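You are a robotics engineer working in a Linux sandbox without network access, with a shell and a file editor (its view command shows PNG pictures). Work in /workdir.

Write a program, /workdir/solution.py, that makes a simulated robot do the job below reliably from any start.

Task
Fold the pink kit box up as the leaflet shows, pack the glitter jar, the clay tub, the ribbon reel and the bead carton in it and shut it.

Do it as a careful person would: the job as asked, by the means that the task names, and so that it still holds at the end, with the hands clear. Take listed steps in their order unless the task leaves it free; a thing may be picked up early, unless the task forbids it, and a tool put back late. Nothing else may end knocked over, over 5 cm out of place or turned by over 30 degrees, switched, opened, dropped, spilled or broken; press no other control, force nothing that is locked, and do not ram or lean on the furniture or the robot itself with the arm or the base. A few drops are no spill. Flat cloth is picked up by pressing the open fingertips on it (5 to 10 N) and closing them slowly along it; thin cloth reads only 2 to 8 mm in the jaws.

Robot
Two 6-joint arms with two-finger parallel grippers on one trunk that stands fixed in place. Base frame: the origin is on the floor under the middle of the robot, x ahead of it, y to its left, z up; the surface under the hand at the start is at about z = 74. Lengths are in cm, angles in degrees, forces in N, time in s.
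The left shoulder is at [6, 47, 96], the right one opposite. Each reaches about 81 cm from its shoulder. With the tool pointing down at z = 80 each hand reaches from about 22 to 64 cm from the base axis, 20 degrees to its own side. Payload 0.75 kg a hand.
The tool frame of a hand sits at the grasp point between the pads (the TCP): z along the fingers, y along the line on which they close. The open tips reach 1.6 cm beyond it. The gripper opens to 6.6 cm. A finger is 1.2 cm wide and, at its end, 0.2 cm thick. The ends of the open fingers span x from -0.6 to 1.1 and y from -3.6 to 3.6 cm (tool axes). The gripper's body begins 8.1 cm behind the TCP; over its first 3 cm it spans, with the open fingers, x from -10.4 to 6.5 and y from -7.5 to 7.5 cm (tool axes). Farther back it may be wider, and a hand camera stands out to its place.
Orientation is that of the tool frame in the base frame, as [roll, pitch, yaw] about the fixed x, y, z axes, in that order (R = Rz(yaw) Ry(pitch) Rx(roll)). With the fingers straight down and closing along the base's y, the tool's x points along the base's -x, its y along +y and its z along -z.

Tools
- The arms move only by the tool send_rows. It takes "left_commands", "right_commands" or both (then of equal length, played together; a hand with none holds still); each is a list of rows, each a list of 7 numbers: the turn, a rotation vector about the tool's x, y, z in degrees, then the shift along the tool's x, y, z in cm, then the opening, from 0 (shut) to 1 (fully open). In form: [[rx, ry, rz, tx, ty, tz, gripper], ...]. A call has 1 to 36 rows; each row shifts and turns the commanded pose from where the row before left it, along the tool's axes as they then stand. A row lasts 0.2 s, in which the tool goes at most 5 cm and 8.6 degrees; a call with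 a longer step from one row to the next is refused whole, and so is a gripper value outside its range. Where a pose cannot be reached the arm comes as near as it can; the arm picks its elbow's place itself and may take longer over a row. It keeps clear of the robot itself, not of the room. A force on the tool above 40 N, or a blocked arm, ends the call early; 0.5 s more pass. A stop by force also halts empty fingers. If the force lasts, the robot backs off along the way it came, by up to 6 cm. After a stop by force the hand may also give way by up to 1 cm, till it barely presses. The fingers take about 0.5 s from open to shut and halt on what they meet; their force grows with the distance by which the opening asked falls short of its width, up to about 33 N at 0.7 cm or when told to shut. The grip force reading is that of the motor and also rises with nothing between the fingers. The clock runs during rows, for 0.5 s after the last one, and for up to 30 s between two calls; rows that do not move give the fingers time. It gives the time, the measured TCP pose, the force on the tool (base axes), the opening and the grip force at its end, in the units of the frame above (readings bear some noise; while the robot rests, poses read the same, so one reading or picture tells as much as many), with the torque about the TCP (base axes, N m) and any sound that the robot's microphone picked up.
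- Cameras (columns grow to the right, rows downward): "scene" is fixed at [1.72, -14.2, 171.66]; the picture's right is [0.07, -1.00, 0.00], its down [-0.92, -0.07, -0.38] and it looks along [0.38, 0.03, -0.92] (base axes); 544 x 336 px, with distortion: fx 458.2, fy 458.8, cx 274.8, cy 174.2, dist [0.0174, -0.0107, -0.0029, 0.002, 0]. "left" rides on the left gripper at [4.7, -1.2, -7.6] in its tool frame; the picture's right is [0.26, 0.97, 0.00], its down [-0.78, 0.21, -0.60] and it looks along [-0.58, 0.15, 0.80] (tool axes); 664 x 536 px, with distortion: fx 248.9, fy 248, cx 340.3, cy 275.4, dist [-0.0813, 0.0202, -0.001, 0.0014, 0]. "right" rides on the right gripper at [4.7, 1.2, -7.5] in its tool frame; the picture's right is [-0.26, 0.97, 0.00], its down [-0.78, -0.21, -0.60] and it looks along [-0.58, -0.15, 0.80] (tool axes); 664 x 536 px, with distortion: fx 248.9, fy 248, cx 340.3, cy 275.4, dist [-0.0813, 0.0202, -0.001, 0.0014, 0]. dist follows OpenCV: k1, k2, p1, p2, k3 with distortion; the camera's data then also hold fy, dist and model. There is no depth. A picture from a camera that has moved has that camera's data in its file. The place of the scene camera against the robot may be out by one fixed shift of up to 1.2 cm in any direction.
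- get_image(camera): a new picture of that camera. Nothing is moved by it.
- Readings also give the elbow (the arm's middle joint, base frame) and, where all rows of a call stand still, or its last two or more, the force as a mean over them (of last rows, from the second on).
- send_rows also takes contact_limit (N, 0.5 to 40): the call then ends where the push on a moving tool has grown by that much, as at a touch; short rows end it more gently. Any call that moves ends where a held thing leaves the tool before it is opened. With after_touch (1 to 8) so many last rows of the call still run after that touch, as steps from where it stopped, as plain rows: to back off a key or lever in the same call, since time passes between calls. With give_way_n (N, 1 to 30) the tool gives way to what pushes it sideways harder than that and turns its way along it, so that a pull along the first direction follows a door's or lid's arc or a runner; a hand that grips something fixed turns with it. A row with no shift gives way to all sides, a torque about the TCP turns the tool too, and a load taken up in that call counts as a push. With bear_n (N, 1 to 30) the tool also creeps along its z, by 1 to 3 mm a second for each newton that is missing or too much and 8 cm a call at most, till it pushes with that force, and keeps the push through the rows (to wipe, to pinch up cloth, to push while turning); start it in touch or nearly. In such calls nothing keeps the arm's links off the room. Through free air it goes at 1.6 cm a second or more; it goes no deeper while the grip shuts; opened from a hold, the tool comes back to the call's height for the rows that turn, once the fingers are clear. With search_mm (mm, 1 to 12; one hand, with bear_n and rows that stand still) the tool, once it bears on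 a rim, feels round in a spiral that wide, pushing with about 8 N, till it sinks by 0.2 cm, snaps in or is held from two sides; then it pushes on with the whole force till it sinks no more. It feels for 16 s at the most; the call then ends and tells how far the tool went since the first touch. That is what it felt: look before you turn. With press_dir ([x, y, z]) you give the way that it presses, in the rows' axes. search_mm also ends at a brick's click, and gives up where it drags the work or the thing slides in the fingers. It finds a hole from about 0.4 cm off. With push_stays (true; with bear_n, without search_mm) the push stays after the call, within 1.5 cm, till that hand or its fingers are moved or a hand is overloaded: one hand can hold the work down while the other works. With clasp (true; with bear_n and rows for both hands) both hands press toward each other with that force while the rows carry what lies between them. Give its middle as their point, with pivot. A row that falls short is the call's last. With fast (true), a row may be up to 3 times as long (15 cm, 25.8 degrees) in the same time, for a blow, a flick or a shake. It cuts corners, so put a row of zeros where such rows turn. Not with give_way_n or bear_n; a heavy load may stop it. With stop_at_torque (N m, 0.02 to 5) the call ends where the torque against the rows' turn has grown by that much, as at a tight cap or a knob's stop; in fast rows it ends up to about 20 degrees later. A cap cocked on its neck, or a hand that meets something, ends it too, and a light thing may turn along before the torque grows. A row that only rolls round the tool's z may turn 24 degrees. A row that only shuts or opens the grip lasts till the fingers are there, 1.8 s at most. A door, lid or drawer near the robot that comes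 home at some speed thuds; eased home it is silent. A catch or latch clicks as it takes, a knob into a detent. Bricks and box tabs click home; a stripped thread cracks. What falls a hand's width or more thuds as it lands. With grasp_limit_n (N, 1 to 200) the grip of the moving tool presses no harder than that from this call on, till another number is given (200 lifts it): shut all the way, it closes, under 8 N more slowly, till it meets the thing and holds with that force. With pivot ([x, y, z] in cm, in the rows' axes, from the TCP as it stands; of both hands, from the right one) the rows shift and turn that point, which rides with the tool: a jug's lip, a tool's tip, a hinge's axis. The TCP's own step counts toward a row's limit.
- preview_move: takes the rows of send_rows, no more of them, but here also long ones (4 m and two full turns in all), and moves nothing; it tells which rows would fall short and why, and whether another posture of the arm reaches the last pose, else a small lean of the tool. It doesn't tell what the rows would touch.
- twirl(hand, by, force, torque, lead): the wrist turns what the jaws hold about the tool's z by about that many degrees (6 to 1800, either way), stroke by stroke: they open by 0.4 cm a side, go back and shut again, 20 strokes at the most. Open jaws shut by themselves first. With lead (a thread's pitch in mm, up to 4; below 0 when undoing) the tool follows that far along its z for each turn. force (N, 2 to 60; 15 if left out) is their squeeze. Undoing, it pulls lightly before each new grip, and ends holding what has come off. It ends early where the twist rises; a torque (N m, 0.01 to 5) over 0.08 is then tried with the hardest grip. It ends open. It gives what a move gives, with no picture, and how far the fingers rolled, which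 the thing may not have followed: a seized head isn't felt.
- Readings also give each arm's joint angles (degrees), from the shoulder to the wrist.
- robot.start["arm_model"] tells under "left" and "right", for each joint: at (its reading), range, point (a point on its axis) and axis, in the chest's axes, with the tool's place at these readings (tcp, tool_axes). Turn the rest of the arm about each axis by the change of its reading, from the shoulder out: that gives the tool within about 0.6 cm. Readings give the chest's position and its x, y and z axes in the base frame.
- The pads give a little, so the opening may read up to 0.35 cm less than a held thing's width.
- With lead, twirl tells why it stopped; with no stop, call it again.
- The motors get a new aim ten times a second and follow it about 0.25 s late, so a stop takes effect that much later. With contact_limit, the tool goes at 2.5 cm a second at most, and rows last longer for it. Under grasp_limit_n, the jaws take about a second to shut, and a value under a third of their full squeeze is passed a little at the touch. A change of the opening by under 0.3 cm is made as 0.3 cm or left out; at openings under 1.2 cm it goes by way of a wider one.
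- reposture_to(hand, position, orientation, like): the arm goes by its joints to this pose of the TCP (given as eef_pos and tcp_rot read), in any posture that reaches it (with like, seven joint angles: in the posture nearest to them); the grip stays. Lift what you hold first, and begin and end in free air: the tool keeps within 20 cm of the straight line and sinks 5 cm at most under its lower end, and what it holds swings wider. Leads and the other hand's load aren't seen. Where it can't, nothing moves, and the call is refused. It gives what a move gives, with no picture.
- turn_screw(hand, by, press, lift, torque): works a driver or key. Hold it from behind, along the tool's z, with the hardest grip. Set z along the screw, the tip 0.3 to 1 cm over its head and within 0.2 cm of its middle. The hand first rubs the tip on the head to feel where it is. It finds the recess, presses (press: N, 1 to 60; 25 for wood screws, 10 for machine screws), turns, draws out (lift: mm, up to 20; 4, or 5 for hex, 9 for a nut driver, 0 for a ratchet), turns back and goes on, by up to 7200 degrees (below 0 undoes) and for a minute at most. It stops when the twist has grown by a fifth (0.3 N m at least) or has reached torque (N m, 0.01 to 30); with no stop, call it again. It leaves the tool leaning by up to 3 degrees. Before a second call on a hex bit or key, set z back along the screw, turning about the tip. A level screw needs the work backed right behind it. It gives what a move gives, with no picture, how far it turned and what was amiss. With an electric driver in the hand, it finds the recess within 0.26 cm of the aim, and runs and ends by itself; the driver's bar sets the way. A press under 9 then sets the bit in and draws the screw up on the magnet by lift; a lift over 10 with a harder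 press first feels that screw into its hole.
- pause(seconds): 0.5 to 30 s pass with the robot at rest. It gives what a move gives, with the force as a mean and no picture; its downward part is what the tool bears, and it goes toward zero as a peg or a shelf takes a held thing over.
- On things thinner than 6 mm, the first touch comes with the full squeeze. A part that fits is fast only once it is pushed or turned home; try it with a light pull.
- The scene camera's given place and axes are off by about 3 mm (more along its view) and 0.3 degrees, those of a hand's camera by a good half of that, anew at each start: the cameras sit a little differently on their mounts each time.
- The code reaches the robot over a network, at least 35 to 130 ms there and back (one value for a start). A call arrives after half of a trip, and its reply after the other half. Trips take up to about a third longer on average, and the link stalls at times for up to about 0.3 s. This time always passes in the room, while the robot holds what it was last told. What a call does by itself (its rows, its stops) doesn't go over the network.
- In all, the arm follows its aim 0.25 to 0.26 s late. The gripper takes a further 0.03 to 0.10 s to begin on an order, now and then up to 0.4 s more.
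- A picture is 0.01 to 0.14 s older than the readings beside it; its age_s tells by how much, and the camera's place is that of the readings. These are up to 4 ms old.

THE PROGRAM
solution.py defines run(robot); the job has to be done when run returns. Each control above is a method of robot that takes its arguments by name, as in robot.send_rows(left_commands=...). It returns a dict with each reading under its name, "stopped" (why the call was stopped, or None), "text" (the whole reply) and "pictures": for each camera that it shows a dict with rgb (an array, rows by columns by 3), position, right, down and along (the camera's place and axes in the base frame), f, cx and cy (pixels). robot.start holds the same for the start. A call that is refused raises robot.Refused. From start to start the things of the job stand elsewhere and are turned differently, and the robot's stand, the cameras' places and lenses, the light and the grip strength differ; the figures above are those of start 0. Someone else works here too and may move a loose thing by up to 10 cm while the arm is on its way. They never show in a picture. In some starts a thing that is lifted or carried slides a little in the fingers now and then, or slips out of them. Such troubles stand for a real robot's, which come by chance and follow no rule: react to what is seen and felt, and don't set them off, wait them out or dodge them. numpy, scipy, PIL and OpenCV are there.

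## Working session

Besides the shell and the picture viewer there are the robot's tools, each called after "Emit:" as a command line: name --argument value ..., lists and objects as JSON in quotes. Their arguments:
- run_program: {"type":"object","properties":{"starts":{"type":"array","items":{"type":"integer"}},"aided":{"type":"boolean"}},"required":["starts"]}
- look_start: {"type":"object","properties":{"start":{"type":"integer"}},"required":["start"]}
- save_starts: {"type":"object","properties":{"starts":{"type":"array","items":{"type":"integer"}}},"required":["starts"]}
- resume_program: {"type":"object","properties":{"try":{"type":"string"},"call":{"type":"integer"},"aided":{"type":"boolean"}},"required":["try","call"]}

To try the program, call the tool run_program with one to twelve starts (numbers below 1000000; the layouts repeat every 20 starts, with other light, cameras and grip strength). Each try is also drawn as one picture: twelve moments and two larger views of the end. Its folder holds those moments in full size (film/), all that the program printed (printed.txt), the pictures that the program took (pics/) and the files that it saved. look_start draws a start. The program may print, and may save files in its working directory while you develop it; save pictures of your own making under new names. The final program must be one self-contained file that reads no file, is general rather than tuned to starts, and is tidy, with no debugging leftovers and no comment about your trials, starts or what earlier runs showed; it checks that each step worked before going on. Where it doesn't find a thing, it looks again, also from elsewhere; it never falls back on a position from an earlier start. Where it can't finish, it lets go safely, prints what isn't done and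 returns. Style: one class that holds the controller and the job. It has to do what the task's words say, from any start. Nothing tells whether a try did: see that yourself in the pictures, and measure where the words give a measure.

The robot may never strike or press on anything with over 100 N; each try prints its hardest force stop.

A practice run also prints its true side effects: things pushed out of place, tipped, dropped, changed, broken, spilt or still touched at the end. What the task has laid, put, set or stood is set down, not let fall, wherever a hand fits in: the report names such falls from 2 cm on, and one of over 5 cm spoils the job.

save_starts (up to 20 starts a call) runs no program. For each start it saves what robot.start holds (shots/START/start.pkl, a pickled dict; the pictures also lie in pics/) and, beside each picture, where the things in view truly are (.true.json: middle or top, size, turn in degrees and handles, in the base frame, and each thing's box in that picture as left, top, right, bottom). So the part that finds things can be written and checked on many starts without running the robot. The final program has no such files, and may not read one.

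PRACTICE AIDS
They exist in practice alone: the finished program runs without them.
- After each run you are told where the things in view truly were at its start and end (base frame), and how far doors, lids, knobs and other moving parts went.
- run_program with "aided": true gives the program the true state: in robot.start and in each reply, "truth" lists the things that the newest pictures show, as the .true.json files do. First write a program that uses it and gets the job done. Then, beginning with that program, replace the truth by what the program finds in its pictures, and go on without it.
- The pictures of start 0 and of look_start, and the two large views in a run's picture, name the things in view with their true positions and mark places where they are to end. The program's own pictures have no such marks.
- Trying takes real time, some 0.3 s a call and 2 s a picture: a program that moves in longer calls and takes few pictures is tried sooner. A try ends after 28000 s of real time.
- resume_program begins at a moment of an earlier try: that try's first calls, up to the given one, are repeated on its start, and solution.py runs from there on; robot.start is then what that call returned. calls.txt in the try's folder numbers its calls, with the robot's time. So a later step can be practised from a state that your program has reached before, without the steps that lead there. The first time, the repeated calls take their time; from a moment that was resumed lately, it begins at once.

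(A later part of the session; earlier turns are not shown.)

```bash
cd /workdir; ./seg 062_start36 382 535; echo; ./lg 062_start36 'CAL|PLACE'
```

```text
#382 unpin l [45.4 2.9 84.4] e [0.09 -0.08 -0.27] [0.5 0.1 -0.2] F [0 0 -2] w 0.0 19.2 | box=(36.3,-14.6,-7.0)
#383 ANCHOR l l[0.11 -0.13 0.32 -0.36 -0.18 0.2 ] 0.8s None
#389 LOOK 690 0.86 [35.8 -14.5 -7.2] err [-0.5 0.1 -0.2] F-=87/86 t=739 cpu 2
PLACE hoist None clear 2.0 r:(-30,1) leaf 3.7 l:(20,0,-30,270) all 0.3 29s
#390 ANCHOR r r[0.15 0.13 0.58 0.57 -0.62 -0.09] 30.9s None
#395 approach l [36.9 -4.4 75.8] e [-0.05 0.31 -0.2 ] [1.1 -0.3 -0.6] F [-5 8 17] w 0.0 19.9 | FW=0
#401 hoist r [45. -12.6 84.7] e [-0.02 -0.28 -0.07] [-0.1 0.2 -0.2] F [-9 -9 1] w 0.2 24.8 | FW=50 F-=85 BW=-1 S+=84 F+=86 box=(36.6,-11.9,-7.0) tilt=50
#402 pause 
#403 hoist r [44.5 -16.6 81.9] e [-0.02 -0.15 -0.09] [-0.5 -0. -0. ] F [5 3 0] w 0.2 25.0 | FW=25 box=(36.4,-13.9,-7.0) tilt=25
#404 unpin l [36.9 -2.6 84.4] e [0.04 0.06 -0.24] [0.3 -0.2 -0. ] F [4 -8 -3] w 0.0 19.9 | FW=24 S+=85 box=(36.4,-13.8,-7.0) tilt=24
#405 hoist r [44.3 -19.1 77.7] e [0.13 -0.09 0.05] [-0.2 -0.2 0.2] F [2 1 2] w 0.2 25.3 | BW=1 box=(36.4,-14.6,-7.0) tilt=1
#406 leave_hold r [44.4 -19.1 77.6] e [0.17 -0.1 -0.04] [-0.1 -0.2 -0.2] F [2 1 2] w 2.99 0.2 | BW=0 box=(36.4,-14.5,-7.0) tilt=0
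#413 LOOK 670 0.84 [35.9 -14.4 -7. ] err [-0.5 0.1 -0. ] FW=25/24? t=812 cpu 1
#419 travel l [38.3 4.8 83.1] e [0.03 0.01 -0.11] [0.1 0. -0.1] F [-4 4 2] w 1.47 0.3 | box=(36.5,-14.5,-7.0)
#421 start_roll l [37. -5.3 83.1] e [-0.07 -0.21 0.25] [-0.7 0.3 0.6] F [-5 9 2] w 1.45 0.1 | FW=86 S-=85 F-=89 WT=7 IW=6 F+=89
#422 pause FW=87 WT=6 IW=5
#423 sweep_front l [38.1 2.5 78.8] e [0.07 -0.09 0.03] [-0.2 -0. -0.2] F [1 -1 2] w 1.47 0.1 | FW=47 F-=86 WT=1 IW=1 F+=87
#424 sweep_front l [38. 3.5 84.5] e [-0.14 -0.02 -0.26] [0.5 0.2 -0.1] F [1 -4 -3] w 1.47 0.1 | 
#425 unpin r [35.2 -18.9 84.7] e [0.22 -0.01 0.06] [0.3 -0.2 -0.1] F [4 3 -3] w 0.0 18.7 | box=(36.3,-14.6,-7.0)
#431 LOOK 601 0.79 [35.8 -14.8 -6.7] err [-0.5 -0.2 0.3] FW=51/47? t=843 cpu 1
#435 approach r [34.7 -21.5 75.9] e [-0.23 -0.17 -0.12] [-0.6 0.2 0.6] F [-4 -2 14] w 0.0 20.2 | box=(36.4,-14.6,-7.0)
#439 start_roll l [35.9 -5.7 83. ] e [-0.18 -0.15 0.02] [-0.3 -0.1 -0.4] F [-3 9 1] w 1.43 0.1 | FW=91 F-=90 WT=6 IW=4 S+=84 F+=90
#440 roll_front l [35.8 -6.7 83.4] e [-0.17 -0.21 -0.05] [-0.9 0.3 -0.2] F [-1 12 1] w 1.87 0.0 | F-=103 WT=14 IW=11 BW=2 F+=101 tilt=2
#441 roll_front l [35.7 -7.3 82.8] e [-0.15 -0.09 -0.34] [-0.8 0.8 0.1] F [-2 13 2] w 2.38 0.0 | FW=92 S-=84 F-=108 WT=29 IW=12 F+=107 tilt=1
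#442 roll_front l [35.6 -7.9 82.3] e [-0.19 -0.12 -0.4 ] [-0.7 0.9 0.3] F [-2 12 3] w 2.97 0.0 | F-=109 WT=43 BW=0 tilt=0
#443 roll_front l [35.5 -8.4 81.8] e [-0.22 -0.13 -0.29] [-0.5 1.1 0.5] F [-3 10 3] w 3.43 0.0 | F-=108 WT=56 F+=105
#444 roll_front l [35.5 -8.6 81.3] e [-0.24 -0.11 -0.18] [-0.9 1.2 0.7] F [-2 9 6] w 4.05 0.0 | FW=91 F-=101 WT=66 IW=13 F+=102
#445 roll_front l [35.5 -8.3 81.9] e [-0.24 -0.39 0.04] [-0.5 -0. -0.4] F [3 -12 1] w 4.05 0.1 | FW=90 S-=85 F-=96 WT=63 IW=9 F+=96
#446 roll_front l [35.7 -7.8 80.2] e [-0.01 0.44 -0.57] [0.5 0.9 1.1] F [-6 9 5] w 4.07 0.2 | FW=83 S-=90 F-=89 WT=93 IW=12 S+=90 F+=89
#447 roll_front l [35.8 -7.8 79.8] e [0.02 0.5 -0.13] [0.8 1. 1.3] F [-6 7 9] w 4.03 0.1 | FW=84 WT=90 IW=23
#448 roll_front l [35.9 -7.8 78.9] e [0.19 0.52 -0.13] [0.3 0.6 1.4] F [-1 -4 7] w 4.07 1.0 | FW=86 WT=88 IW=41
#449 roll_front l [35.9 -7.8 77.9] e [0.17 0.38 -0.2 ] [0.1 0.6 1.2] F [-1 1 6] w 3.52 1.0 | FW=88 F-=90 WT=98 IW=45 F+=90
#450 roll_front l [35.9 -8.2 77.6] e [0.11 0.04 0.27] [-0.4 0.3 0.7] F [-2 4 6] w 2.88 3.0 | FW=89 WT=97 IW=48
!! a move ended early: stopped in row 4 (left hand): the held thing left the tool; the commanded pose is now the measured one
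#451 roll_front l [36. -7.9 76.9] e [0. 0. 0.] [0. 0. 0.] F [-1 5 1] w 2.22 20.5 | WT=95 IW=64
#452 roll_front l [36.4 -7.5 77.3] e [0.56 0.09 0.51] [-0. -0.5 -0. ] F [4 -5 -5] w 1.47 25.1 | WT=76 IW=94 BW=1 box=(36.7,-14.8,-8.0) tilt=1
#453 roll_front l [36.4 -7.7 78.3] e [0.6 -0.28 1.52] [-1.7 -0.7 0.4] F [-3 11 2] w 1.36 25.3 | S-=89 WT=75 IW=95 BW=4 S+=89 tilt=3
#454 roll_front l [35.8 -8.6 77.3] e [0.02 -0.45 0.84] [-1.5 0.6 0.5] F [1 -5 2] w 2.24 1.5 | FW=88 F-=89 WT=79 IW=80 BW=0 F+=89 box=(36.5,-15.5,-7.0) tilt=0
#455 roll_front l [35.6 -8. 77.2] e [-0.23 -0.46 0.63] [-0.4 -0.5 -0.6] F [4 -10 -5] w 1.3 24.5 | FW=89 F-=90 WT=72 IW=101 BW=1 F+=90 box=(36.3,-15.5,-7.0) tilt=1
#456 roll_front l [35.7 -8.1 77.7] e [-0.15 -0.67 1.29] [-1.3 -0.5 -0.5] F [-5 9 2] w 1.01 24.7 | FW=90 WT=70 IW=107 BW=3 box=(36.3,-15.4,-7.0) tilt=3
#457 press_tabs l [36. -7.9 77.7] e [0.14 -0.48 1.28] [-1.2 -0.5 -0.2] F [0 -2 1] w 1.28 0.1 | IW=108 BW=0 box=(36.4,-15.4,-7.0) tilt=0
#458 press_tabs l [36. -8. 78.6] e [0.21 -0.5 1.09] [-1.3 -0.7 -0.2] F [4 -11 -3] w 1.28 0.1 | S+=88 box=(36.3,-15.2,-7.0)
#460 clamp l [36. -7.9 78.6] e [0.15 -0.44 1.07] [-1. -0.5 -0.2] F [1 -3 1] w 0.9 14.2 | IW=109 box=(36.3,-15.3,-7.0)
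#461 press_tabs l [35.5 -7.5 78.6] e [-0.31 -0.05 0.38] [-1.8 3.2 1.6] F [7 -10 7] w 0.9 14.5 | box=(35.9,-14.9,-6.0)
#462 pause box=(35.9,-14.8,-5.0)
#463 press_tabs l [35.4 -7.5 78.9] e [-0. -0.06 0.24] [-0.4 -0. 0.3] F [2 -7 -4] w 0.9 14.4 | BW=1 box=(35.9,-14.8,-6.0) tilt=1
#464 press_tabs l [35.5 -7.6 79. ] e [0.07 -0.14 0.3 ] [-0.4 -0.4 -0. ] F [4 -7 -2] w 1.28 4.8 | FW=89 S-=88 IW=98 BW=0 box=(35.9,-14.9,-6.0) tilt=0
#465 press_tabs l [36. -8. 79.1] e [0.17 -0.52 1.57] [-1.3 -0.7 -0. ] F [-3 7 3] w 1.23 3.4 | WT=71 BW=1 box=(36.3,-15.3,-7.0) tilt=1
#466 clamp l [36.1 -8. 78.9] e [0.23 -0.58 1.39] [-1.6 -0.9 -0.1] F [-1 0 6] w 1.06 10.9 | WT=72 IW=101 BW=0 box=(36.3,-15.4,-7.0) tilt=0
#467 clamp l [36. -8. 78.9] e [0.21 -0.54 1.39] [-1.5 -0.9 -0. ] F [-1 4 4] w 1.06 11.7 | box=(36.3,-15.3,-7.0)
#468 press_tabs l [35.4 -7.4 78.9] e [-0.47 0.08 0.33] [-2.6 4.6 2.7] F [6 -7 11] w 1.06 11.7 | box=(35.7,-14.7,-5.0)
#469 pause IW=102
#470 press_tabs l [35.3 -7.5 79.2] e [-0.07 -0.1 0.23] [-0.6 0. 0.6] F [1 -6 -2] w 1.06 10.4 | WT=71 BW=1 box=(35.8,-14.7,-6.0) tilt=1
#471 press_tabs l [35.4 -7.4 79.3] e [0.05 -0.06 0.32] [-0. -0.3 -0.1] F [-1 1 0] w 1.39 4.2 | FW=88 WT=70 IW=92 BW=0 tilt=0
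#472 press_tabs l [36. -8.2 79.3] e [0.16 -0.72 1.73] [-1.4 -0.9 -0.2] F [-2 7 3] w 1.36 3.1 | WT=72 IW=91 box=(36.2,-15.4,-8.0)
#473 clamp l [36.1 -8.3 79.2] e [0.26 -0.8 1.69] [-1.7 -1.1 -0.2] F [2 -7 8] w 1.06 12.0 | FW=89 WT=73 IW=98 box=(36.2,-15.6,-8.0)
#475 press_tabs l [35.2 -7.4 79.1] e [-0.59 0.07 0.28] [-3.2 5.6 3.2] F [7 -11 15] w 1.06 12.1 | IW=99 box=(35.6,-14.8,-5.0)
#476 pause 
#477 press_tabs l [35.1 -7.5 79.5] e [-0.14 -0.1 0.28] [-0.5 0. 0.4] F [1 -4 -1] w 1.06 12.4 | WT=72 BW=1 box=(35.5,-14.7,-5.0) tilt=1
#478 leave_hold l [35.2 -7.6 79.6] e [-0.03 -0.21 0.39] [-0.5 -0.5 -0.1] F [-1 4 -1] w 2.97 0.5 | FW=84 F-=89 WT=59 IW=72 BW=0 F+=89 box=(35.6,-14.7,-5.0) tilt=0
#479 leave_hold l [35.3 -7.7 85.2] e [0.03 -0.31 0.96] [-1. -0.4 -0.3] F [0 0 -4] w 2.97 0.1 | FW=53 S-=86 F-=86 WT=54 IW=63 S+=87 F+=86 box=(35.5,-15.0,-5.0)
#480 unpin r [34.7 -23.3 85.5] e [0.39 -0.06 0.85] [0.6 -1.2 -0.5] F [2 1 -3] w 0.0 19.2 | S+=86
#486 LOOK 623 0.89 [35. -14.8 -5.4] err [-0.5 0.2 -0.4] FW=56/53? WT=33/54 IW=78/63 t=931 cpu 16
#494 start_roll l [35.3 -2.7 81. ] e [-0.04 0.01 -0.09] [0.2 0. -0.1] F [0 1 0] w 6.01 0.1 | 
#495 roll_front l [35.3 -5.4 79.8] e [0.19 0.01 0.16] [-0.2 -0. 0.2] F [-2 8 2] w 5.98 0.0 | FW=57 F-=90 F+=90
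#496 roll_front l [35.2 -7.8 79.4] e [0.36 0.19 0.27] [-0.1 -0.1 0.1] F [-3 9 3] w 4.47 1.3 | FW=74 S-=90 F-=106 WT=53 S+=90 F+=107
#497 roll_front l [35.1 -8.1 79.4] e [0.28 -0.09 0.75] [-1.3 0.3 1.3] F [-3 2 12] w 4.25 5.3 | FW=77 S-=87 F-=88 WT=44 IW=76 S+=92
#498 roll_front l [35.1 -8.5 79.6] e [0.26 -0.37 1.5 ] [-2. -0.1 1.6] F [-6 12 18] w 4.07 11.0 | FW=81 F-=89 WT=22 IW=98
#499 roll_front l [35.1 -8.7 79.5] e [0.24 -0.59 2.14] [-1.8 -0.8 0.6] F [-3 8 20] w 4.05 10.6 | FW=84
#500 roll_front l [35.1 -8.9 79.4] e [0.24 -0.76 2.67] [-2.2 -0.9 0.3] F [-3 4 26] w 3.32 21.6 | FW=90 F-=90 WT=4 IW=115
#501 roll_front l [35.1 -8.3 79.4] e [0.25 -0.83 2.62] [-2.3 -1.4 0.3] F [-3 2 15] w 2.75 25.0 | FW=91 S-=86 F-=97 WT=9 IW=111
#502 roll_front l [35.1 -8.6 79.5] e [0.21 -1.21 2.81] [-3.5 -1.6 0.3] F [-5 11 18] w 2.68 25.6 | S-=87 F-=98 WT=15 IW=106
#503 roll_front l [35.2 -8.8 79.5] e [0.34 -0.63 3.07] [-1.7 -0.8 0.4] F [-10 22 29] w 2.86 11.6 | WT=24 IW=98 F+=106
#504 roll_front l [35.2 -8.3 79.5] e [0.35 -0.78 3.02] [-2. -1.6 -0.2] F [-6 7 18] w 2.42 23.8 | WT=25 box=(35.6,-15.1,-5.0)
#505 roll_front l [35.3 -8.5 79.6] e [0.36 -1.16 3.2 ] [-3.4 -1.5 0.3] F [-8 15 22] w 2.38 22.7 | S-=88 WT=28 IW=97 F+=105
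!! a move ended early: stopped in row 5 (left hand): the force on the tool passed its limit at 40 N (the readings are from after the stop); the commanded pose is now the measu
#506 roll_front l [34.6 -8.7 77.9] e [0. 0. 0.] [0. 0. 0.] F [3 -13 0] w 3.5 3.0 | FW=85 F-=89 WT=47 IW=94 BW=2 S+=88 F+=89 box=(35.7,-14.9,-6.0) tilt=2
TROUBLE Unfinished('a move ended early: stopped in row 5 (left hand): the force on the tool passed its limit at 40 N (the readings are from after the stop); the commanded pose
#507 let_go l [35.2 -8.6 79.1] e [0.58 0.02 1.25] [-0.5 -0.9 0.3] F [3 -6 -3] w 5.04 0.1 | FW=56 S-=86 F-=86 WT=34 IW=66 BW=0 S+=85 F+=87 box=(35.8,-16.5,-6.0) tilt=0
#508 let_go l [32.7 -8.6 86. ] e [0.64 -0.28 2.87] [-2. -1.9 0.1] F [3 -11 -1] w 5.04 0.0 | FW=52 box=(35.8,-16.7,-7.0)
#509 let_go l [32.6 -8.4 89. ] e [0.55 -0.14 2.8 ] [-2.2 -1.8 0.2] F [0 0 -3] w 5.04 0.1 | 
#510 let_go r [34.8 -19.5 76.3] e [0.03 0.13 0.19] [0.3 0.2 0. ] F [1 1 -4] w 1.5 0.1 | box=(35.6,-17.1,-6.0)
#511 let_go r [35.7 -20.8 83. ] e [0.5 0.37 1.12] [1.2 -0.8 -0.5] F [1 1 -3] w 1.5 0.0 | 
#512 let_go r [35.7 -20.8 86.1] e [0.47 0.39 1.28] [1.5 -0.9 0.1] F [-1 0 -4] w 1.5 0.1 | 
#513 ANCHOR l l[-0.34 -0.01 -1.16 0.8 1.07 -0.22] 0.9s None
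#518 LOOK 639 0.83 [35. -16.9 -6.3] err [-0.6 0.2 -0.3] FW=45/52 WT=58/34 IW=50/66 t=998 cpu 15
PLACE start_roll [33. -9.5 -12. ] clear 1.8 l:(0,1) ease 2.9 r:(20,2,-30,270) goods 1.0 6s
#524 slide_box r [41.8 -11.4 77.9] e [0.08 -0.02 0.07] [-0.1 -0.3 0.6] F [-5 -5 2] w 0.2 25.4 | S+=86 box=(33.6,-9.7,-11.0)
#525 leave_hold r [41.7 -11.4 77.8] e [-0.07 -0. -0.05] [-0.3 -0. 0.1] F [-4 -5 2] w 2.99 0.1 | S+=85
#532 LOOK 610 0.82 [33. -9.7 -11.3] err [-0.6 0. -0.3] FW=46/52? WT=56/34 IW=49/66 t=1040 cpu 0

== 062_start36
CAL 14 [0.5 0.6 0.7 0.5 0.6 0.5 0.5 0.2 0.3 0.2 0.2 0.2 0.4 0.2]
CAL 14 [0.5 0.6 0.7 0.5 0.6 0.5 0.5 0.2 0.3 0.2 0.2 0.2 0.4 0.2]
CAL {'left': array([-0.23, -0.11,  0.44,  0.5 ,  0.5 , -0.92]), 'right': array([ 1.37, -0.01, -0.09, -2.65,  1.18,  0.3 ])} leaflet [ 52.31 -17.8   74.  ] board [33.59 17
PLACE prise [ 35. -14.   0.] clear 0.9 r:-1 leaf 2.0 0s
PLACE prise [ 35. -14.   0.] clear 0.9 r:-1 leaf 2.0 0s
PLACE prise [ 35. -14.   0.] clear 0.9 r:-1 leaf 2.0 0s
PLACE hoist [ 39. -14. -12.] clear 0.4 r:(-15,1) leaf 2.0 l:(20,0,0,0) goods 2.1 0s
PLACE stroke [ 38. -14.  -6.] clear 0.3 r:1 stand 2.5 0s
PLACE bend [ 36.  -15.5  -6. ] clear 2.0 r:(1,0) stand 1.6 l:(10,0,0,0) ease 3.2 0s
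PLACE hoist None clear 2.0 r:(-30,1) leaf 3.7 l:(20,0,-30,270) all 0.3 29s
PLACE start_roll [ 33.   -9.5 -12. ] clear 1.8 l:(0,1) ease 2.9 r:(20,2,-30,270) goods 1.0 6s
PLACE start_roll [32. -8.  0.] clear 1.8 l:(0,1) goods 2.1 r:(30,1,-30,45) goods 0.9 2s
```

```bash
cd /workdir; ./seg 062_start37 143 275; ./lg 062_start37 'CAL|PLACE' | head -20
```

```text
#143 LOOK 555 0.95 [32.7 -13.6 -7. ] err [-0. -0.2 0. ] F+=-7/-6 B+=-6/-6 t=253 cpu 1
PLACE hoist [37. -14. -12.] clear 0.3 r:(-15,1) leaf 2.0 l:(20,0,-30,270) goods 1.5 0s
#147 clamp r [41.6 -14.7 77.7] e [-0.01 0. -0.19] [0.1 0. -0. ] F [3 2 3] w 0.18 26.7 | box=(32.8,-13.4,-7.0)
#148 clamp r [41.5 -14.8 77.7] e [-0.07 -0.09 -0.17] [-0.1 0.3 -0.1] F [2 2 -2] w 0.18 25.8 | box=(32.7,-13.5,-7.0)
#149 slide_box r [45.7 -15.9 77.8] e [-0.04 -0.08 -0.01] [-0.2 0.1 0.1] F [-5 -4 1] w 0.18 25.8 | box=(37.1,-13.8,-11.0) tilt=1
#150 leave_hold r [45.9 -15.9 77.9] e [0.13 0.01 0.04] [-0. -0.2 -0. ] F [-2 -1 0] w 2.99 0.0 | S+=84 box=(37.1,-13.8,-12.0) tilt=0
#155 LOOK 619 0.95 [37. -14.1 -11.8] err [-0.1 -0.3 0.2] t=272 cpu 0
#165 clamp r [44.7 -20.3 77.6] e [-0.2 -0.09 -0.21] [-0.2 0.5 0.2] F [0 0 2] w 0.47 0.6 | S+=87
#166 clamp r [44.8 -20.4 77.6] e [-0.1 -0.18 -0.18] [-0.1 0.4 -0.1] F [3 1 -2] w 0.18 29.3 | S+=84
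#167 clamp r [44.9 -20.4 77.7] e [0. -0.12 -0.14] [-0.1 0.2 -0. ] F [-2 -1 -3] w 0.18 29.1 | box=(37.1,-13.8,-11.0)
#168 hoist r [37.4 -18.9 89.2] e [0.24 -0.21 0.03] [0. 0.2 -0.7] F [6 6 -3] w 0.18 29.1 | S-=45 FW=4 BW=14 box=(34.5,-13.4,-12.0) tilt=45
#169 pause box=(34.5,-13.3,-12.0)
#170 hoist r [42.2 -19.9 84.2] e [0.07 -0.23 -0.03] [-0.1 -0. -0.1] F [-3 -3 0] w 0.18 28.6 | S-=23 BW=5 box=(36.4,-13.7,-12.0) tilt=23
#171 unpin l [28.6 -4.9 84.3] e [0.04 0.15 -0.34] [0.6 0.1 -0.1] F [3 -6 -2] w 0.0 26.0 | S-=22 FW=1 BW=2 S+=86 box=(36.2,-13.4,-12.0) tilt=21
#172 hoist r [45. -20.3 77.7] e [0.09 -0.09 -0.06] [-0. -0.1 0.2] F [-6 -3 1] w 0.18 28.5 | BW=-1 S+=85 box=(37.2,-13.9,-11.0) tilt=0
#173 leave_hold r [45.1 -20.2 77.8] e [0.26 0.07 0.06] [0.2 -0.3 -0. ] F [1 0 -1] w 2.99 0.0 | BW=0 S+=84 box=(37.2,-13.8,-11.0)
#180 LOOK 581 0.89 [37. -14.2 -11.5] err [-0.2 -0.4 -0.5] S-=21/22 W-=1/0? t=316 cpu 2
PLACE stroke [38. -14. -18.] clear -0.2 r:1 stand 0.4 18s
#181 ANCHOR r l[-0.11 0.1 0.04 -0. 0.1 0. ] r[0.09 0.11 0.51 0.34 -0.58 -0.43] 22.0s None
#186 slide_box r [45.7 -19.7 77.7] e [0.03 -0.01 -0.07] [-0. -0. 0.3] F [4 3 -2] w 0.18 32.8 | box=(38.1,-13.7,-17.0)
#187 leave_hold r [45.7 -19.8 77.7] e [0.08 -0.1 -0.07] [-0.3 -0.1 -0.1] F [5 3 -2] w 2.99 0.0 | box=(38.2,-13.7,-17.0)
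#192 LOOK 550 0.89 [38. -14.1 -17.5] err [-0.2 -0.4 -0.5] t=354 cpu 0
PLACE stroke None clear -0.1 r:1 stand 0.5 0s
#194 travel r [28.2 -11. 80.9] e [-0.06 -0. -0.14] [-0.2 0.2 0.1] F [0 0 2] w 6.6 0.1 | W-=1
#197 stroke r [27.7 -10.9 76. ] e [-0.95 0.24 0.22] [-0. 0.6 1.3] F [-9 -9 27] w 5.43 2.7 | box=(37.9,-13.5,-17.0)
#198 stroke r [29.3 -11.3 77.2] e [-1.23 0.41 0.23] [-2.3 -1.8 3.2] F [-15 -6 32] w 4.89 8.3 | S-=53
#199 pause box=(38.0,-13.4,-16.0)
#200 stroke r [28.4 -11.2 81.3] e [-0.08 -0.17 -0.15] [-0.3 0.3 -0. ] F [3 5 -3] w 6.5 0.0 | S-=28 box=(38.9,-13.8,-17.0)
#204 LOOK 567 0.90 [38.8 -14.1 -17.7] err [-0.1 -0.3 -0.7] S-=28/28 W-=0/1? t=380 cpu 1
PLACE stroke None clear -0.8 r:1 stand 1.4 16s
#209 stroke r [28.7 -10.9 76. ] e [-0.86 0.28 0.21] [-0.3 0.8 1. ] F [-9 -10 28] w 5.56 1.7 | 
#210 stroke r [30.5 -11.5 77.2] e [-1.18 0.44 0.32] [-2.5 -1.9 3.2] F [-13 -5 32] w 4.71 9.6 | S-=60 box=(38.9,-13.7,-17.0)
#211 pause box=(39.0,-13.6,-17.0)
#212 stroke r [29.4 -11.3 81.3] e [0.03 -0.1 -0.12] [-0. 0.4 -0.2] F [3 5 -2] w 6.53 0.0 | S-=33 FW=0 box=(40.2,-13.9,-17.0)
#216 LOOK 607 0.89 [40. -14.3 -17.1] err [-0.2 -0.4 -0.1] S-=33/33 W-=1/1? t=424 cpu 2
PLACE stroke [38. -14. -12.] clear -0.6 r:1 stand 0.7 17s
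#220 clamp r [47.7 -19.8 77.6] e [-0.04 -0.04 -0.18] [0. 0.1 -0. ] F [-1 -1 3] w 0.18 27.5 | box=(40.1,-13.8,-17.0)
#221 clamp r [47.6 -19.8 77.6] e [-0.07 -0.05 -0.17] [-0. 0.2 -0.1] F [3 1 -2] w 0.18 27.0 | box=(40.1,-13.9,-17.0)
#222 slide_box r [46. -18.9 77.7] e [-0.14 -0.11 -0.14] [-0.1 0.3 -0.4] F [6 4 -3] w 0.18 27.5 | box=(38.0,-13.6,-12.0)
#228 LOOK 594 0.90 [37.9 -14. -12.5] err [-0.1 -0.4 -0.5] t=460 cpu 0
#233 stroke r [27.8 -11.7 76. ] e [-0.86 0.23 0.21] [-0.2 0.7 0.9] F [-9 -8 28] w 5.49 5.3 | box=(37.9,-13.6,-12.0)
!! a move ended early: stopped in row 12 (right hand): the force on the tool passed its limit at 40 N (the readings are from after the stop); the commanded pose is now the mea
#234 stroke r [29.6 -11.9 77. ] e [0. 0. 0.] [0. 0. 0.] F [2 4 4] w 4.21 1.8 | S-=64 box=(38.4,-13.5,-12.0)
TROUBLE Unfinished('a move ended early: stopped in row 12 (right hand): the force on the tool passed its limit at 40 N (the readings are from after the stop); the commanded po
#235 let_go l [28.8 19.2 95.1] e [-0.02 0.03 -0.02] [0. 0.1 0. ] F [3 -2 -1] w 6.58 0.1 | S-=57
#236 let_go l [28.8 21.3 100.8] e [0.02 0. 0.14] [-0.1 -0.1 0.1] F [0 -1 -3] w 6.58 0.0 | 
#237 let_go l [28.8 21.3 103.8] e [0.03 0.05 0.13] [-0.1 -0.2 0. ] F [0 -1 -3] w 6.58 0.1 | 
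#238 let_go r [29.2 -11.7 77.4] e [-0.22 0.2 0.34] [0.1 0.2 0. ] F [-2 -3 5] w 5.93 0.1 | S-=34 box=(38.8,-13.5,-12.0)
#239 let_go r [31.8 -12.1 83. ] e [0.07 0.07 0.54] [0.9 -1. 0.1] F [0 0 -4] w 6.01 0.1 | box=(38.8,-13.4,-12.0)
#240 let_go r [31.8 -12.1 85.9] e [0.05 0.01 0.47] [0.9 -0.9 -0. ] F [0 0 -3] w 6.01 0.2 | 
#243 ANCHOR r r[0.1 0.11 0.35 0.01 0.1 0. ] 0.8s None
#246 LOOK 591 0.90 [38.7 -13.8 -12.8] err [-0.1 -0.4 -0.8] S-=34/34 W-=1/1? t=486 cpu 1
PLACE stroke None clear -0.9 r:1 stand 1.4 16s
#247 ANCHOR r l[-0.07 0.06 -0.19 0.19 0.21 -0.01] r[0.18 0.07 0.48 0.45 -0.77 -0.04] 18.4s None
#251 stroke r [28.7 -11.5 76. ] e [-0.87 0.22 0.21] [-0.3 0.8 0.6] F [-9 -9 27] w 5.23 0.0 | box=(38.5,-13.3,-12.0)
#252 stroke r [31.2 -12.1 76.4] e [-0.9 0.25 0.1 ] [-1.7 -1.6 3.1] F [-14 -6 29] w 2.16 0.1 | S-=103 box=(38.5,-13.2,-12.0)
#253 pause box=(38.6,-13.2,-12.0)
#254 stroke r [29.3 -11.6 81.3] e [-0.01 0.06 -0.17] [0. 0.3 0.1] F [2 5 -2] w 6.55 0.1 | S-=59 box=(39.7,-13.4,-13.0)
#258 LOOK 711 0.89 [39.6 -13.7 -13.1] err [-0.1 -0.3 -0.1] S-=61/59 W-=1/1? t=530 cpu 2
PLACE stroke [37. -11. -12.] clear 0.3 r:1 stand 1.2 0s
TROUBLE Unfinished('the right hand finds no way to its work')
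#259 let_go l [28.9 19.1 94.3] e [0.02 0. -0.12] [0.1 -0.1 0.2] F [1 -1 1] w 6.58 0.0 | 
#260 let_go l [29. 21.1 100.3] e [0.1 -0.1 0.32] [0.1 -0.1 0.2] F [0 0 -3] w 6.58 0.1 | 
#261 let_go l [29. 21.1 103.3] e [0.06 -0.04 0.25] [-0.1 -0.3 -0.1] F [0 0 -3] w 6.58 0.0 | 
#262 let_go r [40.3 -20.4 94.4] e [0.01 0.01 -0. ] [-0. 0. 0.] F [-4 -2 0] w 6.55 0.0 | 
#263 let_go r [41. -20.4 100. ] e [-0.02 0.03 -0.35] [-0.1 0.4 0.1] F [1 1 -3] w 6.55 0.0 | 
#264 let_go r [41. -20.4 103. ] e [0.01 -0.01 -0.34] [0. 0.1 -0. ] F [-2 0 -2] w 6.55 0.1 | 
#270 LOOK 696 0.90 [39.6 -13.7 -13.1] err [-0.1 -0.3 -0.1] S-=61/59 W-=1/1? t=545 cpu 1
PLACE stroke [37. -11. -12.] clear 0.3 r:1 stand 1.2 0s
TROUBLE Unfinished('the right hand finds no way to its work')
#271 let_go l [28.9 19.4 94.6] e [-0.02 0.02 -0.15] [-0. 0. -0.] F [1 0 2] w 6.58 0.0 | 
#272 let_go l [28.9 21.4 100.6] e [0.03 -0.04 0.3 ] [-0. -0.2 0.1] F [0 -1 -3] w 6.58 0.1 | 
#273 let_go l [29.1 21.5 103.6] e [0.16 0.08 0.28] [-0.1 -0.3 0.2] F [0 0 -3] w 6.58 0.0 | 
#274 let_go r [41. -20.4 93.9] e [0.01 0.02 -0.2 ] [0.1 -0.2 -0. ] F [1 1 2] w 6.55 0.0 | 
#275 let_go r [41.6 -20.4 99.7] e [-0.09 0.01 -0.32] [-0.1 0.2 -0.1] F [-1 0 -2] w 6.55 0.1 | 
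== 062_start37
CAL 14 [0.5 0.3 0.2 0.6 0.6 0.4 0.6 0.6 0.3 0.4 0.4 0.2 0.3 0.6]
CAL 14 [0.5 0.3 0.2 0.6 0.6 0.4 0.6 0.6 0.3 0.4 0.4 0.2 0.3 0.6]
CAL {'left': array([ 2.14, -0.22, -0.15, -4.41, -1.42,  0.83]), 'right': array([-1.64,  0.1 , -0.12,  2.11,  1.84,  1.85])} leaflet [ 52.04 -11.64  74.  ] board [34.88 19
PLACE prise [ 34. -14.  -6.] clear 0.9 r:-1 leaf 1.9 0s
PLACE hoist [ 37. -14. -12.] clear 0.3 r:(-15,1) leaf 2.0 l:(20,0,-30,270) goods 1.5 0s
PLACE stroke [ 38. -14. -18.] clear -0.2 r:1 stand 0.4 18s
PLACE stroke None clear -0.1 r:1 stand 0.5 0s
PLACE stroke None clear -0.8 r:1 stand 1.4 16s
PLACE stroke [ 38. -14. -12.] clear -0.6 r:1 stand 0.7 17s
PLACE stroke None clear -0.9 r:1 stand 1.4 16s
PLACE stroke [ 37. -11. -12.] clear 0.3 r:1 stand 1.2 0s
PLACE stroke [ 37. -11. -12.] clear 0.3 r:1 stand 1.2 0s
PLACE stroke [ 37. -11. -12.] clear 0.3 r:1 stand 1.2 0s
PLACE stroke [ 37. -11. -12.] clear 0.3 r:1 stand 1.2 0s
PLACE stroke [ 37. -11. -12.] clear 0.3 r:1 stand 1.2 0s
PLACE stroke [ 37. -11. -12.] clear 0.3 r:1 stand 1.2 0s
PLACE stroke [ 37. -11. -12.] clear 0.3 r:1 stand 1.2 0s
PLACE stroke [ 37. -11. -12.] clear 0.3 r:1 stand 1.2 0s
PLACE stroke [ 37. -11. -12.] clear 0.3 r:1 stand 1.2 0s
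```

```bash
cd /workdir/runs; ls 062_start36; head -c 600 062_start36/calls.txt; for d in 062_start3[589] 062_start23 056_start{8,11,12}; do echo == $d; grep -E 'roll_front|press_tabs|!!|unpin r' $d/log.txt | awk '/roll_front/{n++} n>9 && n<40' | awk '{print} /unpin r/{exit}' | sed -E 's/ +/ /g; s/\[ /[/g' | cut -c1-150; done
```

```text
calls.txt
film
film.png
lags.pkl
log.txt
looks.pkl
pics
printed.txt
solution.py
states.pkl
stiff.pkl
1 2.5 s reposture_to
2 4.7 s send_rows
3 5.6 s reposture_to
4 12.5 s send_rows
5 12.6 s get_image
6 13.6 s reposture_to
7 17.4 s send_rows
8 17.4 s get_image
9 18.4 s reposture_to
10 22.6 s send_rows
11 22.6 s get_image
12 23.6 s reposture_to
13 28.6 s send_rows
14 28.6 s get_image
15 29.6 s reposture_to
16 32.4 s send_rows
17 32.5 s get_image
18 33.4 s reposture_to
19 38.0 s send_rows
20 38.1 s get_image
21 39.0 s reposture_to
22 42.0 s send_rows
23 42.1 s get_image
24 43.1 s reposture_to
25 48.9 s send_rows
26 49.7 s reposture_to
27 57.5 s send_rows
28 62.1 s send_rows
29 62.1 s get_image
30== 062_start35
#456 roll_front l [32.4 -0.4 77.4] e [0.62 0.94 -0.62] [1.4 0.2 0.7] F [1 1 2] w 3.5 0.6 | FW=79
#457 roll_front l [32.4 -0.7 76.9] e [0.53 0.65 -0.36] [0.9 0.1 0.5] F [-2 9 3] w 2.86 1.4 | F-=89 FW=83 WT=2 IW=1 F+=89
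#458 roll_front l [32.4 -0.7 76.3] e [0.57 0.59 -0.31] [0.6 0.3 0.3] F [-2 7 6] w 2.41 1.7 | F-=90 FW=89 F+=90
#459 roll_front l [32.4 0.2 76.4] e [0.59 0.87 -0.37] [1.1 0.1 0.5] F [2 0 0] w 1.05 3.3 | F-=88 FW=82 WT=-2 IW=-2 F+=88 box=(31.9,-7.5,0.0)
#460 roll_front l [32.5 0.2 76.4] e [0.68 0.79 -0.24] [0.7 0.2 -0. ] F [-3 11 2] w 0.2 28.8 | F-=90 FW=90 IW=-1 F+=90 box=(31.9,-7.6,0.0)
#461 press_tabs l [32.4 -0.1 76.5] e [0.55 0.48 -0.16] [0.6 -0. 0.4] F [-3 11 2] w 1.36 2.0 | F-=89 FW=84 WT=2 IW=1 F+=89
#462 press_tabs l [32.3 -0.1 77. ] e [0.53 0.45 -0.46] [0.6 -0. 0.3] F [4 -3 -4] w 1.36 0.9 | F-=88 FW=82 F+=88 BW=2 tilt=2
#485 roll_front l [31.6 -2. 83.4] e [-0.29 -0.42 0.09] [-1.5 0.7 0.7] F [-3 9 0] w 1.97 0.1 | F-=91 FW=91 WT=11 IW=9 F+=91
#486 roll_front l [31.6 -2.7 83.1] e [-0.26 -0.4 0.07] [-1.2 0.7 0.5] F [-3 10 2] w 2.41 0.1 | F-=100 WT=21 IW=12 F+=100
#487 roll_front l [31.6 -3.3 82.7] e [-0.24 -0.35 0.09] [-1. 0.6 0.2] F [-3 9 4] w 2.96 0.1 | F-=101 WT=34 IW=13 F+=103
#488 roll_front l [31.6 -3.8 82.1] e [-0.25 -0.33 0.1 ] [-1. 0.2 0.4] F [-2 7 4] w 3.47 0.2 | F-=102 WT=48 S+=84
#489 roll_front l [31.7 -4. 81.5] e [-0.23 -0.35 0.03] [-0.7 0.4 -0.1] F [-3 6 4] w 4.05 0.1 | F-=98 WT=63 F+=98 S+=85 box=(31.9,-10.4,0.0)
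#490 roll_front l [31.7 -3.4 81.9] e [-0.23 -0.32 0.12] [-0.4 0. -0.4] F [4 -8 1] w 4.05 0.5 | F-=90 FW=85 WT=65 IW=9 S-=85 F+=90
#491 roll_front l [32. -3. 80.4] e [0.09 0.41 -0.28] [1.2 -0.3 -0.6] F [-6 6 5] w 4.08 0.5 | F-=89 FW=81 WT=90 IW=12 S-=89 F+=89 S+=89 box=(31.9,-10.3
#492 roll_front l [32. -3. 79.9] e [0.13 0.44 0.09] [1.3 -0.2 -0.5] F [-6 4 10] w 4.25 0.0 | F-=90 FW=82 IW=22 S-=90 F+=90 S+=90
#493 roll_front l [32. -3.1 79. ] e [0.14 0.44 0.08] [1. -0.3 -0.5] F [-1 -3 8] w 3.98 1.3 | F-=89 FW=85 WT=84 IW=46 F+=89
#494 roll_front l [32. -3.2 78. ] e [0.16 0.22 -0.05] [0.4 -0.2 0.1] F [0 -3 4] w 3.54 1.0 | F-=90 FW=88 WT=97 F+=90
#495 roll_front l [31.9 -3.5 77.4] e [-0.01 -0.13 0.1 ] [-0.2 0.1 0.2] F [-2 4 4] w 2.86 1.5 | IW=52
#496 roll_front l [31.8 -3.5 76.7] e [-0.1 -0.11 0.01] [-0.1 0.1 -0.2] F [-1 2 8] w 2.45 2.4 | FW=89 IW=61
#497 roll_front l [31.8 -2.8 76.7] e [-0.09 -0.09 -0.02] [0.3 -0.1 -0.2] F [4 -8 -1] w 1.33 16.8 | WT=72 IW=101
#498 roll_front l [31.8 -2.7 76.8] e [-0.08 -0.1 0.15] [-0. -0.1 -0. ] F [-4 8 2] w 0.82 22.9 | FW=90 WT=71 IW=109 S-=89 S+=89
#499 press_tabs l [31.8 -2.7 76.6] e [-0.09 -0.08 -0. ] [0.1 0. -0. ] F [0 -1 1] w 1.33 0.0 | WT=70 IW=108 box=(31.9,-10.2,0.0)
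#500 press_tabs l [31.7 -2.6 76.9] e [-0.15 0.05 -0.57] [0.4 0.3 -0. ] F [2 -5 -5] w 1.39 2.9 | BW=1 tilt=1
#503 press_tabs l [31.6 -2.5 76.6] e [-0.28 0.08 -0.11] [0.3 0.3 -0.1] F [-4 6 21] w 0.85 19.1 | WT=76 IW=104 BW=0 box=(31.8,-10.0,1.0) tilt=0
#505 press_tabs l [31.6 -2.5 76.5] e [0. 0.02 -0.09] [0.2 0.2 -0. ] F [4 -8 -1] w 0.85 18.4 | 
#508 unpin r [31.4 -18.4 84.7] e [0.02 0.1 0.06] [0.1 -0.2 -0.1] F [3 3 -3] w 0.0 22.6 | box=(31.8,-10.1,1.0)
== 062_start38
#451 roll_front l [32.1 -1. 78.1] e [0.27 0.22 0.09] [0.3 -0.4 0.2] F [0 -2 6] w 3.53 1.7 | FW=88 WT=98 IW=43 F+=90
#452 roll_front l [31.9 -1.3 77.4] e [-0. -0.06 0.11] [0.1 -0. -0.1] F [-2 4 5] w 2.74 0.8 | WT=97 IW=52 box=(32.0,-8.0,0.0)
#453 roll_front l [31.9 -1.2 76.7] e [-0. 0.02 0.05] [-0. 0.3 -0.1] F [-1 4 8] w 2.45 3.3 | FW=89 IW=61
#454 roll_front l [31.9 -0.5 76.7] e [0.02 0. -0. ] [0.1 -0.1 -0.1] F [2 -4 2] w 1.44 19.6 | WT=74 IW=97
#455 roll_front l [31.9 -0.5 76.8] e [0.03 -0.02 0.1 ] [0.1 -0. 0. ] F [1 1 7] w 0.83 23.6 | FW=90 WT=72 IW=108
#456 press_tabs l [31.8 -0.4 76.5] e [-0.08 0.08 -0.11] [0.2 0.1 0.1] F [-3 6 1] w 1.33 0.6 | WT=77 IW=102
#457 press_tabs l [31.8 -0.4 77. ] e [-0.05 0.04 -0.46] [0.5 0.2 -0.3] F [3 -4 -2] w 1.33 0.1 | 
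#460 press_tabs l [31.8 -0.5 76.3] e [-0.06 -0. -0.33] [0. -0. 0.2] F [2 -4 14] w 0.94 11.7 heard: click, click | IW=100
#462 press_tabs l [31.8 -0.4 76.2] e [0.01 -0. -0.1 ] [0. -0. 0.2] F [1 -2 1] w 0.86 10.8 | 
#465 unpin r [31.5 -16.3 84.6] e [-0.02 0.08 -0.03] [0.3 -0.1 -0.2] F [3 3 -2] w 0.0 10.4 | 
== 062_start39
#473 roll_front l [36.3 -8.4 77.7] e [0.21 0.4 -0.4 ] [0.5 0.8 1.2] F [0 -2 5] w 3.55 0.9 | FW=88 WT=97 F+=90 IW=47 F-=90
#474 roll_front l [36.3 -8.5 77.2] e [0.21 0.29 -0.17] [-0.1 0.4 0.7] F [0 -1 6] w 2.91 3.9 | WT=98 IW=53 box=(35.9,-15.1,-6.0)
#475 roll_front l [36.5 -8.4 76.9] e [0.45 0.3 0.17] [0.3 0.5 0.9] F [-4 11 9] w 2.51 5.7 | FW=89 IW=59 box=(36.0,-15.2,-7.0)
#476 roll_front l [36.6 -7.9 77. ] e [0.46 0.24 0.13] [0.3 -0.2 0.5] F [3 -6 2] w 1.68 15.1 | WT=79 IW=88 box=(36.0,-15.3,-7.0)
#477 roll_front l [36.6 -7.9 77.1] e [0.48 0.07 0.32] [-0.6 0.1 1.3] F [-6 16 6] w 1.36 23.6 | FW=90 WT=71 S+=89 IW=100 S-=88
#478 roll_front l [36.1 -8.4 76.2] e [-0.01 0.35 -0.22] [0.3 1. 0.8] F [-5 14 6] w 2.46 1.1 | FW=88 WT=76 F+=89 S+=88 IW=84 F-=89 box=(36.1,-15.3,-7.0
#479 roll_front l [36.4 -7.8 76.2] e [0.26 0.33 -0.36] [1.5 -0.2 -0.5] F [0 -4 1] w 1.15 11.7 | FW=90 WT=70 F+=90 IW=107 F-=90 box=(36.2,-15.4,-7.0)
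#480 roll_front l [36.4 -7.8 76.3] e [0.26 0.16 -0.12] [0.4 0.1 0.2] F [-4 14 2] w 0.83 24.0 | WT=73
#481 press_tabs l [36.3 -8. 76.3] e [0.12 0. -0.11] [0.2 0. -0.1] F [4 -8 -3] w 1.36 0.6 | WT=76 IW=103
#482 press_tabs l [36.2 -7.8 77. ] e [0.03 0.18 -0.55] [0.5 0.1 0.1] F [5 -11 -4] w 1.34 0.1 | 
#485 press_tabs l [36.2 -7.8 76.2] e [0.02 0.23 -0.43] [-1. 3.1 1.8] F [4 0 19] w 0.91 12.6 heard: click, click | WT=80 IW=100
#487 press_tabs l [36.1 -7.8 76.2] e [-0.05 -0.02 -0.07] [0.1 0.3 0.6] F [2 -4 0] w 0.91 12.2 | 
#490 unpin r [34.8 -23.9 84.5] e [0.08 -0.13 -0.14] [-0.3 0.1 -0.4] F [1 2 -4] w 0.0 18.5 | box=(36.2,-15.4,-7.0)
== 062_start23
#524 roll_front l [34.6 -2.9 78.2] e [0.41 0.25 0.05] [0.2 -0.3 0.7] F [0 -4 5] w 3.56 0.6 | FW=88 WT=97 IW=46 F-=90 F+=90 box=(33.7,-9.6,-11.0)
#525 roll_front l [34.3 -3.3 77.5] e [0.04 -0.1 0.1 ] [-0.5 0.1 0.1] F [1 0 5] w 2.8 1.3 | IW=52
#526 roll_front l [34.3 -3.2 76.8] e [0.01 -0.02 0.08] [-0.4 0.1 0.2] F [1 0 8] w 2.46 2.2 | FW=89 WT=98 IW=60
#527 roll_front l [34.4 -2.5 76.8] e [0.05 -0.03 0.02] [-0. -0.1 0. ] F [3 -4 0] w 1.46 18.3 | WT=74 IW=96
#528 roll_front l [34.4 -2.5 76.9] e [0.05 -0.05 0.15] [-0. -0.1 0.4] F [-4 7 2] w 0.83 23.3 | FW=90 WT=71 IW=109
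#529 press_tabs l [34.4 -2.4 76.5] e [-0.04 0.01 -0.23] [0.1 0.1 -0.2] F [-2 4 0] w 1.33 0.1 | WT=70 IW=108
#530 press_tabs l [34. -2.2 76.8] e [-0.36 0.16 -0.76] [1. 0.5 -0.1] F [0 -4 -4] w 1.36 1.4 | box=(33.7,-9.5,-11.0)
#533 press_tabs l [34.2 -2.3 76.7] e [-0.21 0.09 0.07] [-0.4 0.7 0.2] F [0 -1 22] w 0.84 22.4 | WT=77 IW=103 BW=0 box=(33.9,-9.5,-12.0) tilt=0
#535 press_tabs l [34.2 -2.3 76.7] e [-0.01 0.03 -0.09] [-0.5 0. 0.1] F [4 -9 1] w 0.84 21.7 | 
#536 press_tabs l [34. -2.2 76.6] e [-0.14 0.14 -0.19] [-0.1 0.1 0.1] F [-3 5 1] w 1.36 0.2 | IW=99
#537 press_tabs l [34.4 -2.2 77.3] e [-0. 0.19 -0.23] [0.3 0.2 -0.3] F [0 -1 -3] w 1.34 0.4 | S-=89
#540 press_tabs l [34.4 -2.3 77.3] e [-0.02 0.06 0.25] [-0.5 1. 0.7] F [-1 4 25] w 0.85 21.5 | WT=81
#542 press_tabs l [34.4 -2.3 77.3] e [0. 0.02 -0.08] [-0.3 0.2 0.2] F [1 -3 0] w 0.85 22.3 | 
#545 unpin r [31.6 -18.1 84.7] e [0.14 -0.04 0.15] [0.2 0.1 -0.1] F [2 2 -3] w 0.0 23.8 | box=(33.8,-9.6,-12.0)
== 056_start8
#448 roll_front l [34.5 -2.6 78. ] e [0.47 0.34 -0.06] [0.9 -0.3 0.5] F [0 -2 6] w 3.58 0.7 | FW=88 WT=97 IW=47 F-=90 F+=90
#449 roll_front l [33.8 -3.1 77.1] e [-0.26 -0.12 -0.22] [0.3 0.6 -0.3] F [-2 4 4] w 2.82 1.0 | IW=54
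#450 roll_front l [33.8 -3. 76.5] e [-0.25 -0.12 -0.17] [0. 0.3 -0. ] F [-1 1 6] w 2.46 2.3 | FW=89 IW=60
#451 roll_front l [33.9 -2.5 76.4] e [-0.26 -0.18 -0.34] [0.3 0.4 -0.2] F [2 -4 2] w 1.6 23.2 | WT=76 IW=93
#452 roll_front l [34. -2.3 76.5] e [-0.24 -0.13 -0.15] [0.1 0.2 0.1] F [-6 7 2] w 0.83 20.3 | FW=90 WT=72 IW=109
#453 press_tabs l [34.2 -2.2 76.5] e [-0.05 -0.05 -0.15] [0.1 0.1 -0.1] F [2 -5 1] w 1.34 0.7 | WT=70 IW=108
#454 press_tabs l [33.9 -2.2 76.6] e [-0.25 0.02 -0.82] [0.6 0.5 -0.2] F [-2 -2 -3] w 1.44 1.9 | box=(32.6,-9.7,-11.0)
#457 press_tabs l [33.9 -2.2 75.8] e [-0.31 -0.02 -0.54] [0.3 0.4 0.2] F [0 -4 20] w 0.9 11.2 heard: click, click | WT=80 IW=100
#459 press_tabs l [33.9 -2.2 75.8] e [0.01 0.02 -0.11] [0.3 0.3 0.3] F [2 -6 6] w 0.86 10.7 | 
#462 unpin r [31.1 -17.8 84.4] e [-0.07 0. -0.24] [0.1 0.2 -0. ] F [2 2 -3] w 0.0 19.0 | box=(32.5,-9.8,-11.0)
== 056_start11
#458 roll_front l [35.3 -2.4 77.7] e [0.71 0.68 -0.35] [1.1 -0.7 0.6] F [-2 2 6] w 3.56 0.7 | FW=88 IW=50 WT=96 F-=90 F+=90
#459 roll_front l [34.9 -2.8 77.1] e [0.31 0.27 -0.16] [0.4 0. 0.2] F [-5 10 6] w 2.83 2.4 | IW=52 WT=97 box=(33.9,-9.0,-12.0)
#460 roll_front l [35.1 -2.6 76.5] e [0.42 0.39 -0.16] [0.1 0.1 0.5] F [-1 4 9] w 2.46 3.7 | FW=89 IW=61
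#461 roll_front l [35.2 -2. 76.5] e [0.42 0.35 -0.26] [0.3 -0.1 0.3] F [3 -3 2] w 1.43 20.9 | IW=98 WT=74
#462 roll_front l [35.2 -2.1 76.7] e [0.37 0.15 0.04] [-0.4 0.1 0.4] F [-5 8 2] w 1.34 17.8 | IW=101 WT=72 tilt=1
#463 roll_front l [34.7 -2.5 75.8] e [0.06 0.46 -0.51] [0.6 0.3 0.6] F [-4 8 4] w 2.41 0.0 | FW=90 IW=108 WT=70 S+=89 box=(34.0,-9.1,-12.0) tilt=0
#464 roll_front l [35. -1.8 75.8] e [0.22 0.53 -0.66] [1.1 0.1 0. ] F [4 -6 1] w 1.08 7.3 | 
#465 roll_front l [35. -1.9 76.1] e [0.2 0.36 -0.24] [0.5 0.3 -0. ] F [-7 12 2] w 0.87 24.1 | IW=109 WT=71 BW=1 tilt=1
#466 press_tabs l [35. -2.1 76.2] e [0.27 0.21 -0.15] [0.2 0.1 0.4] F [-3 5 -1] w 1.3 0.9 | IW=108 WT=70 BW=0 tilt=0
#467 press_tabs l [34.6 -1.8 76.2] e [-0.23 0.5 -1.28] [1.4 0.8 0.3] F [1 -1 -4] w 1.29 0.3 | 
#470 press_tabs l [34.6 -1.8 75.8] e [-0.16 0.43 0.01] [0.8 0.5 -0.2] F [-5 10 25] w 0.9 10.7 heard: click, click | IW=101 WT=80
#472 press_tabs l [34.6 -1.8 75.8] e [0.01 0.05 -0.07] [0.2 0.3 -0.1] F [2 -6 6] w 0.87 10.6 | 
#475 unpin r [31.6 -18. 84.6] e [-0.02 -0.07 -0.04] [-0.2 0.1 0.2] F [2 3 -2] w 0.0 26.5 | box=(34.0,-9.2,-12.0)
== 056_start12
#447 roll_front l [34.9 -2.5 77.8] e [0.55 0.68 -0.3 ] [1.2 -0.1 0.5] F [-3 1 4] w 3.54 1.5 | FW=88 WT=98 S-=90 IW=56 F+=90 F-=90
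#448 roll_front l [34.2 -3.1 76.9] e [-0.15 0.12 -0.35] [0.3 0.7 0.5] F [-3 4 4] w 2.75 0.7 | S+=90 WT=97 box=(32.9,-9.6,-12.0)
#449 roll_front l [34.4 -3.1 76.5] e [-0.01 0.09 -0.11] [0.1 0.2 -0.1] F [-2 5 9] w 2.48 4.1 | FW=89 IW=61
#450 roll_front l [34.5 -2.5 76.4] e [0. 0.01 -0.3 ] [0.4 0.4 0. ] F [2 -4 5] w 1.6 13.6 | WT=76 IW=94
#451 roll_front l [34.6 -2.4 76.5] e [0.03 0.09 -0.11] [0.2 0.2 0.3] F [-4 6 1] w 0.85 20.9 | FW=90 WT=72 IW=108
#452 press_tabs l [34.6 -2.4 76.6] e [0.08 0.07 -0.07] [0.2 0.2 0.3] F [-2 4 2] w 1.33 0.0 | WT=77 IW=102
#453 press_tabs l [34.4 -2.1 76.5] e [-0.2 0.35 -0.97] [1. 0.7 -0.2] F [-1 -1 -3] w 1.39 1.0 | WT=80 IW=101
#456 press_tabs l [34.4 -2.3 75.9] e [-0.13 0.21 -0.21] [0.5 0.4 0.2] F [-6 9 22] w 0.88 11.5 | WT=81
#458 press_tabs l [34.4 -2.3 75.9] e [-0.02 -0. -0.11] [0.2 0.3 -0. ] F [0 -2 7] w 0.88 10.8 | 
#461 unpin r [31.6 -18.2 84.8] e [0.17 -0.07 0.12] [0.2 -0.4 -0.2] F [2 3 -3] w 0.0 19.2 | box=(32.9,-9.6,-12.0)
```

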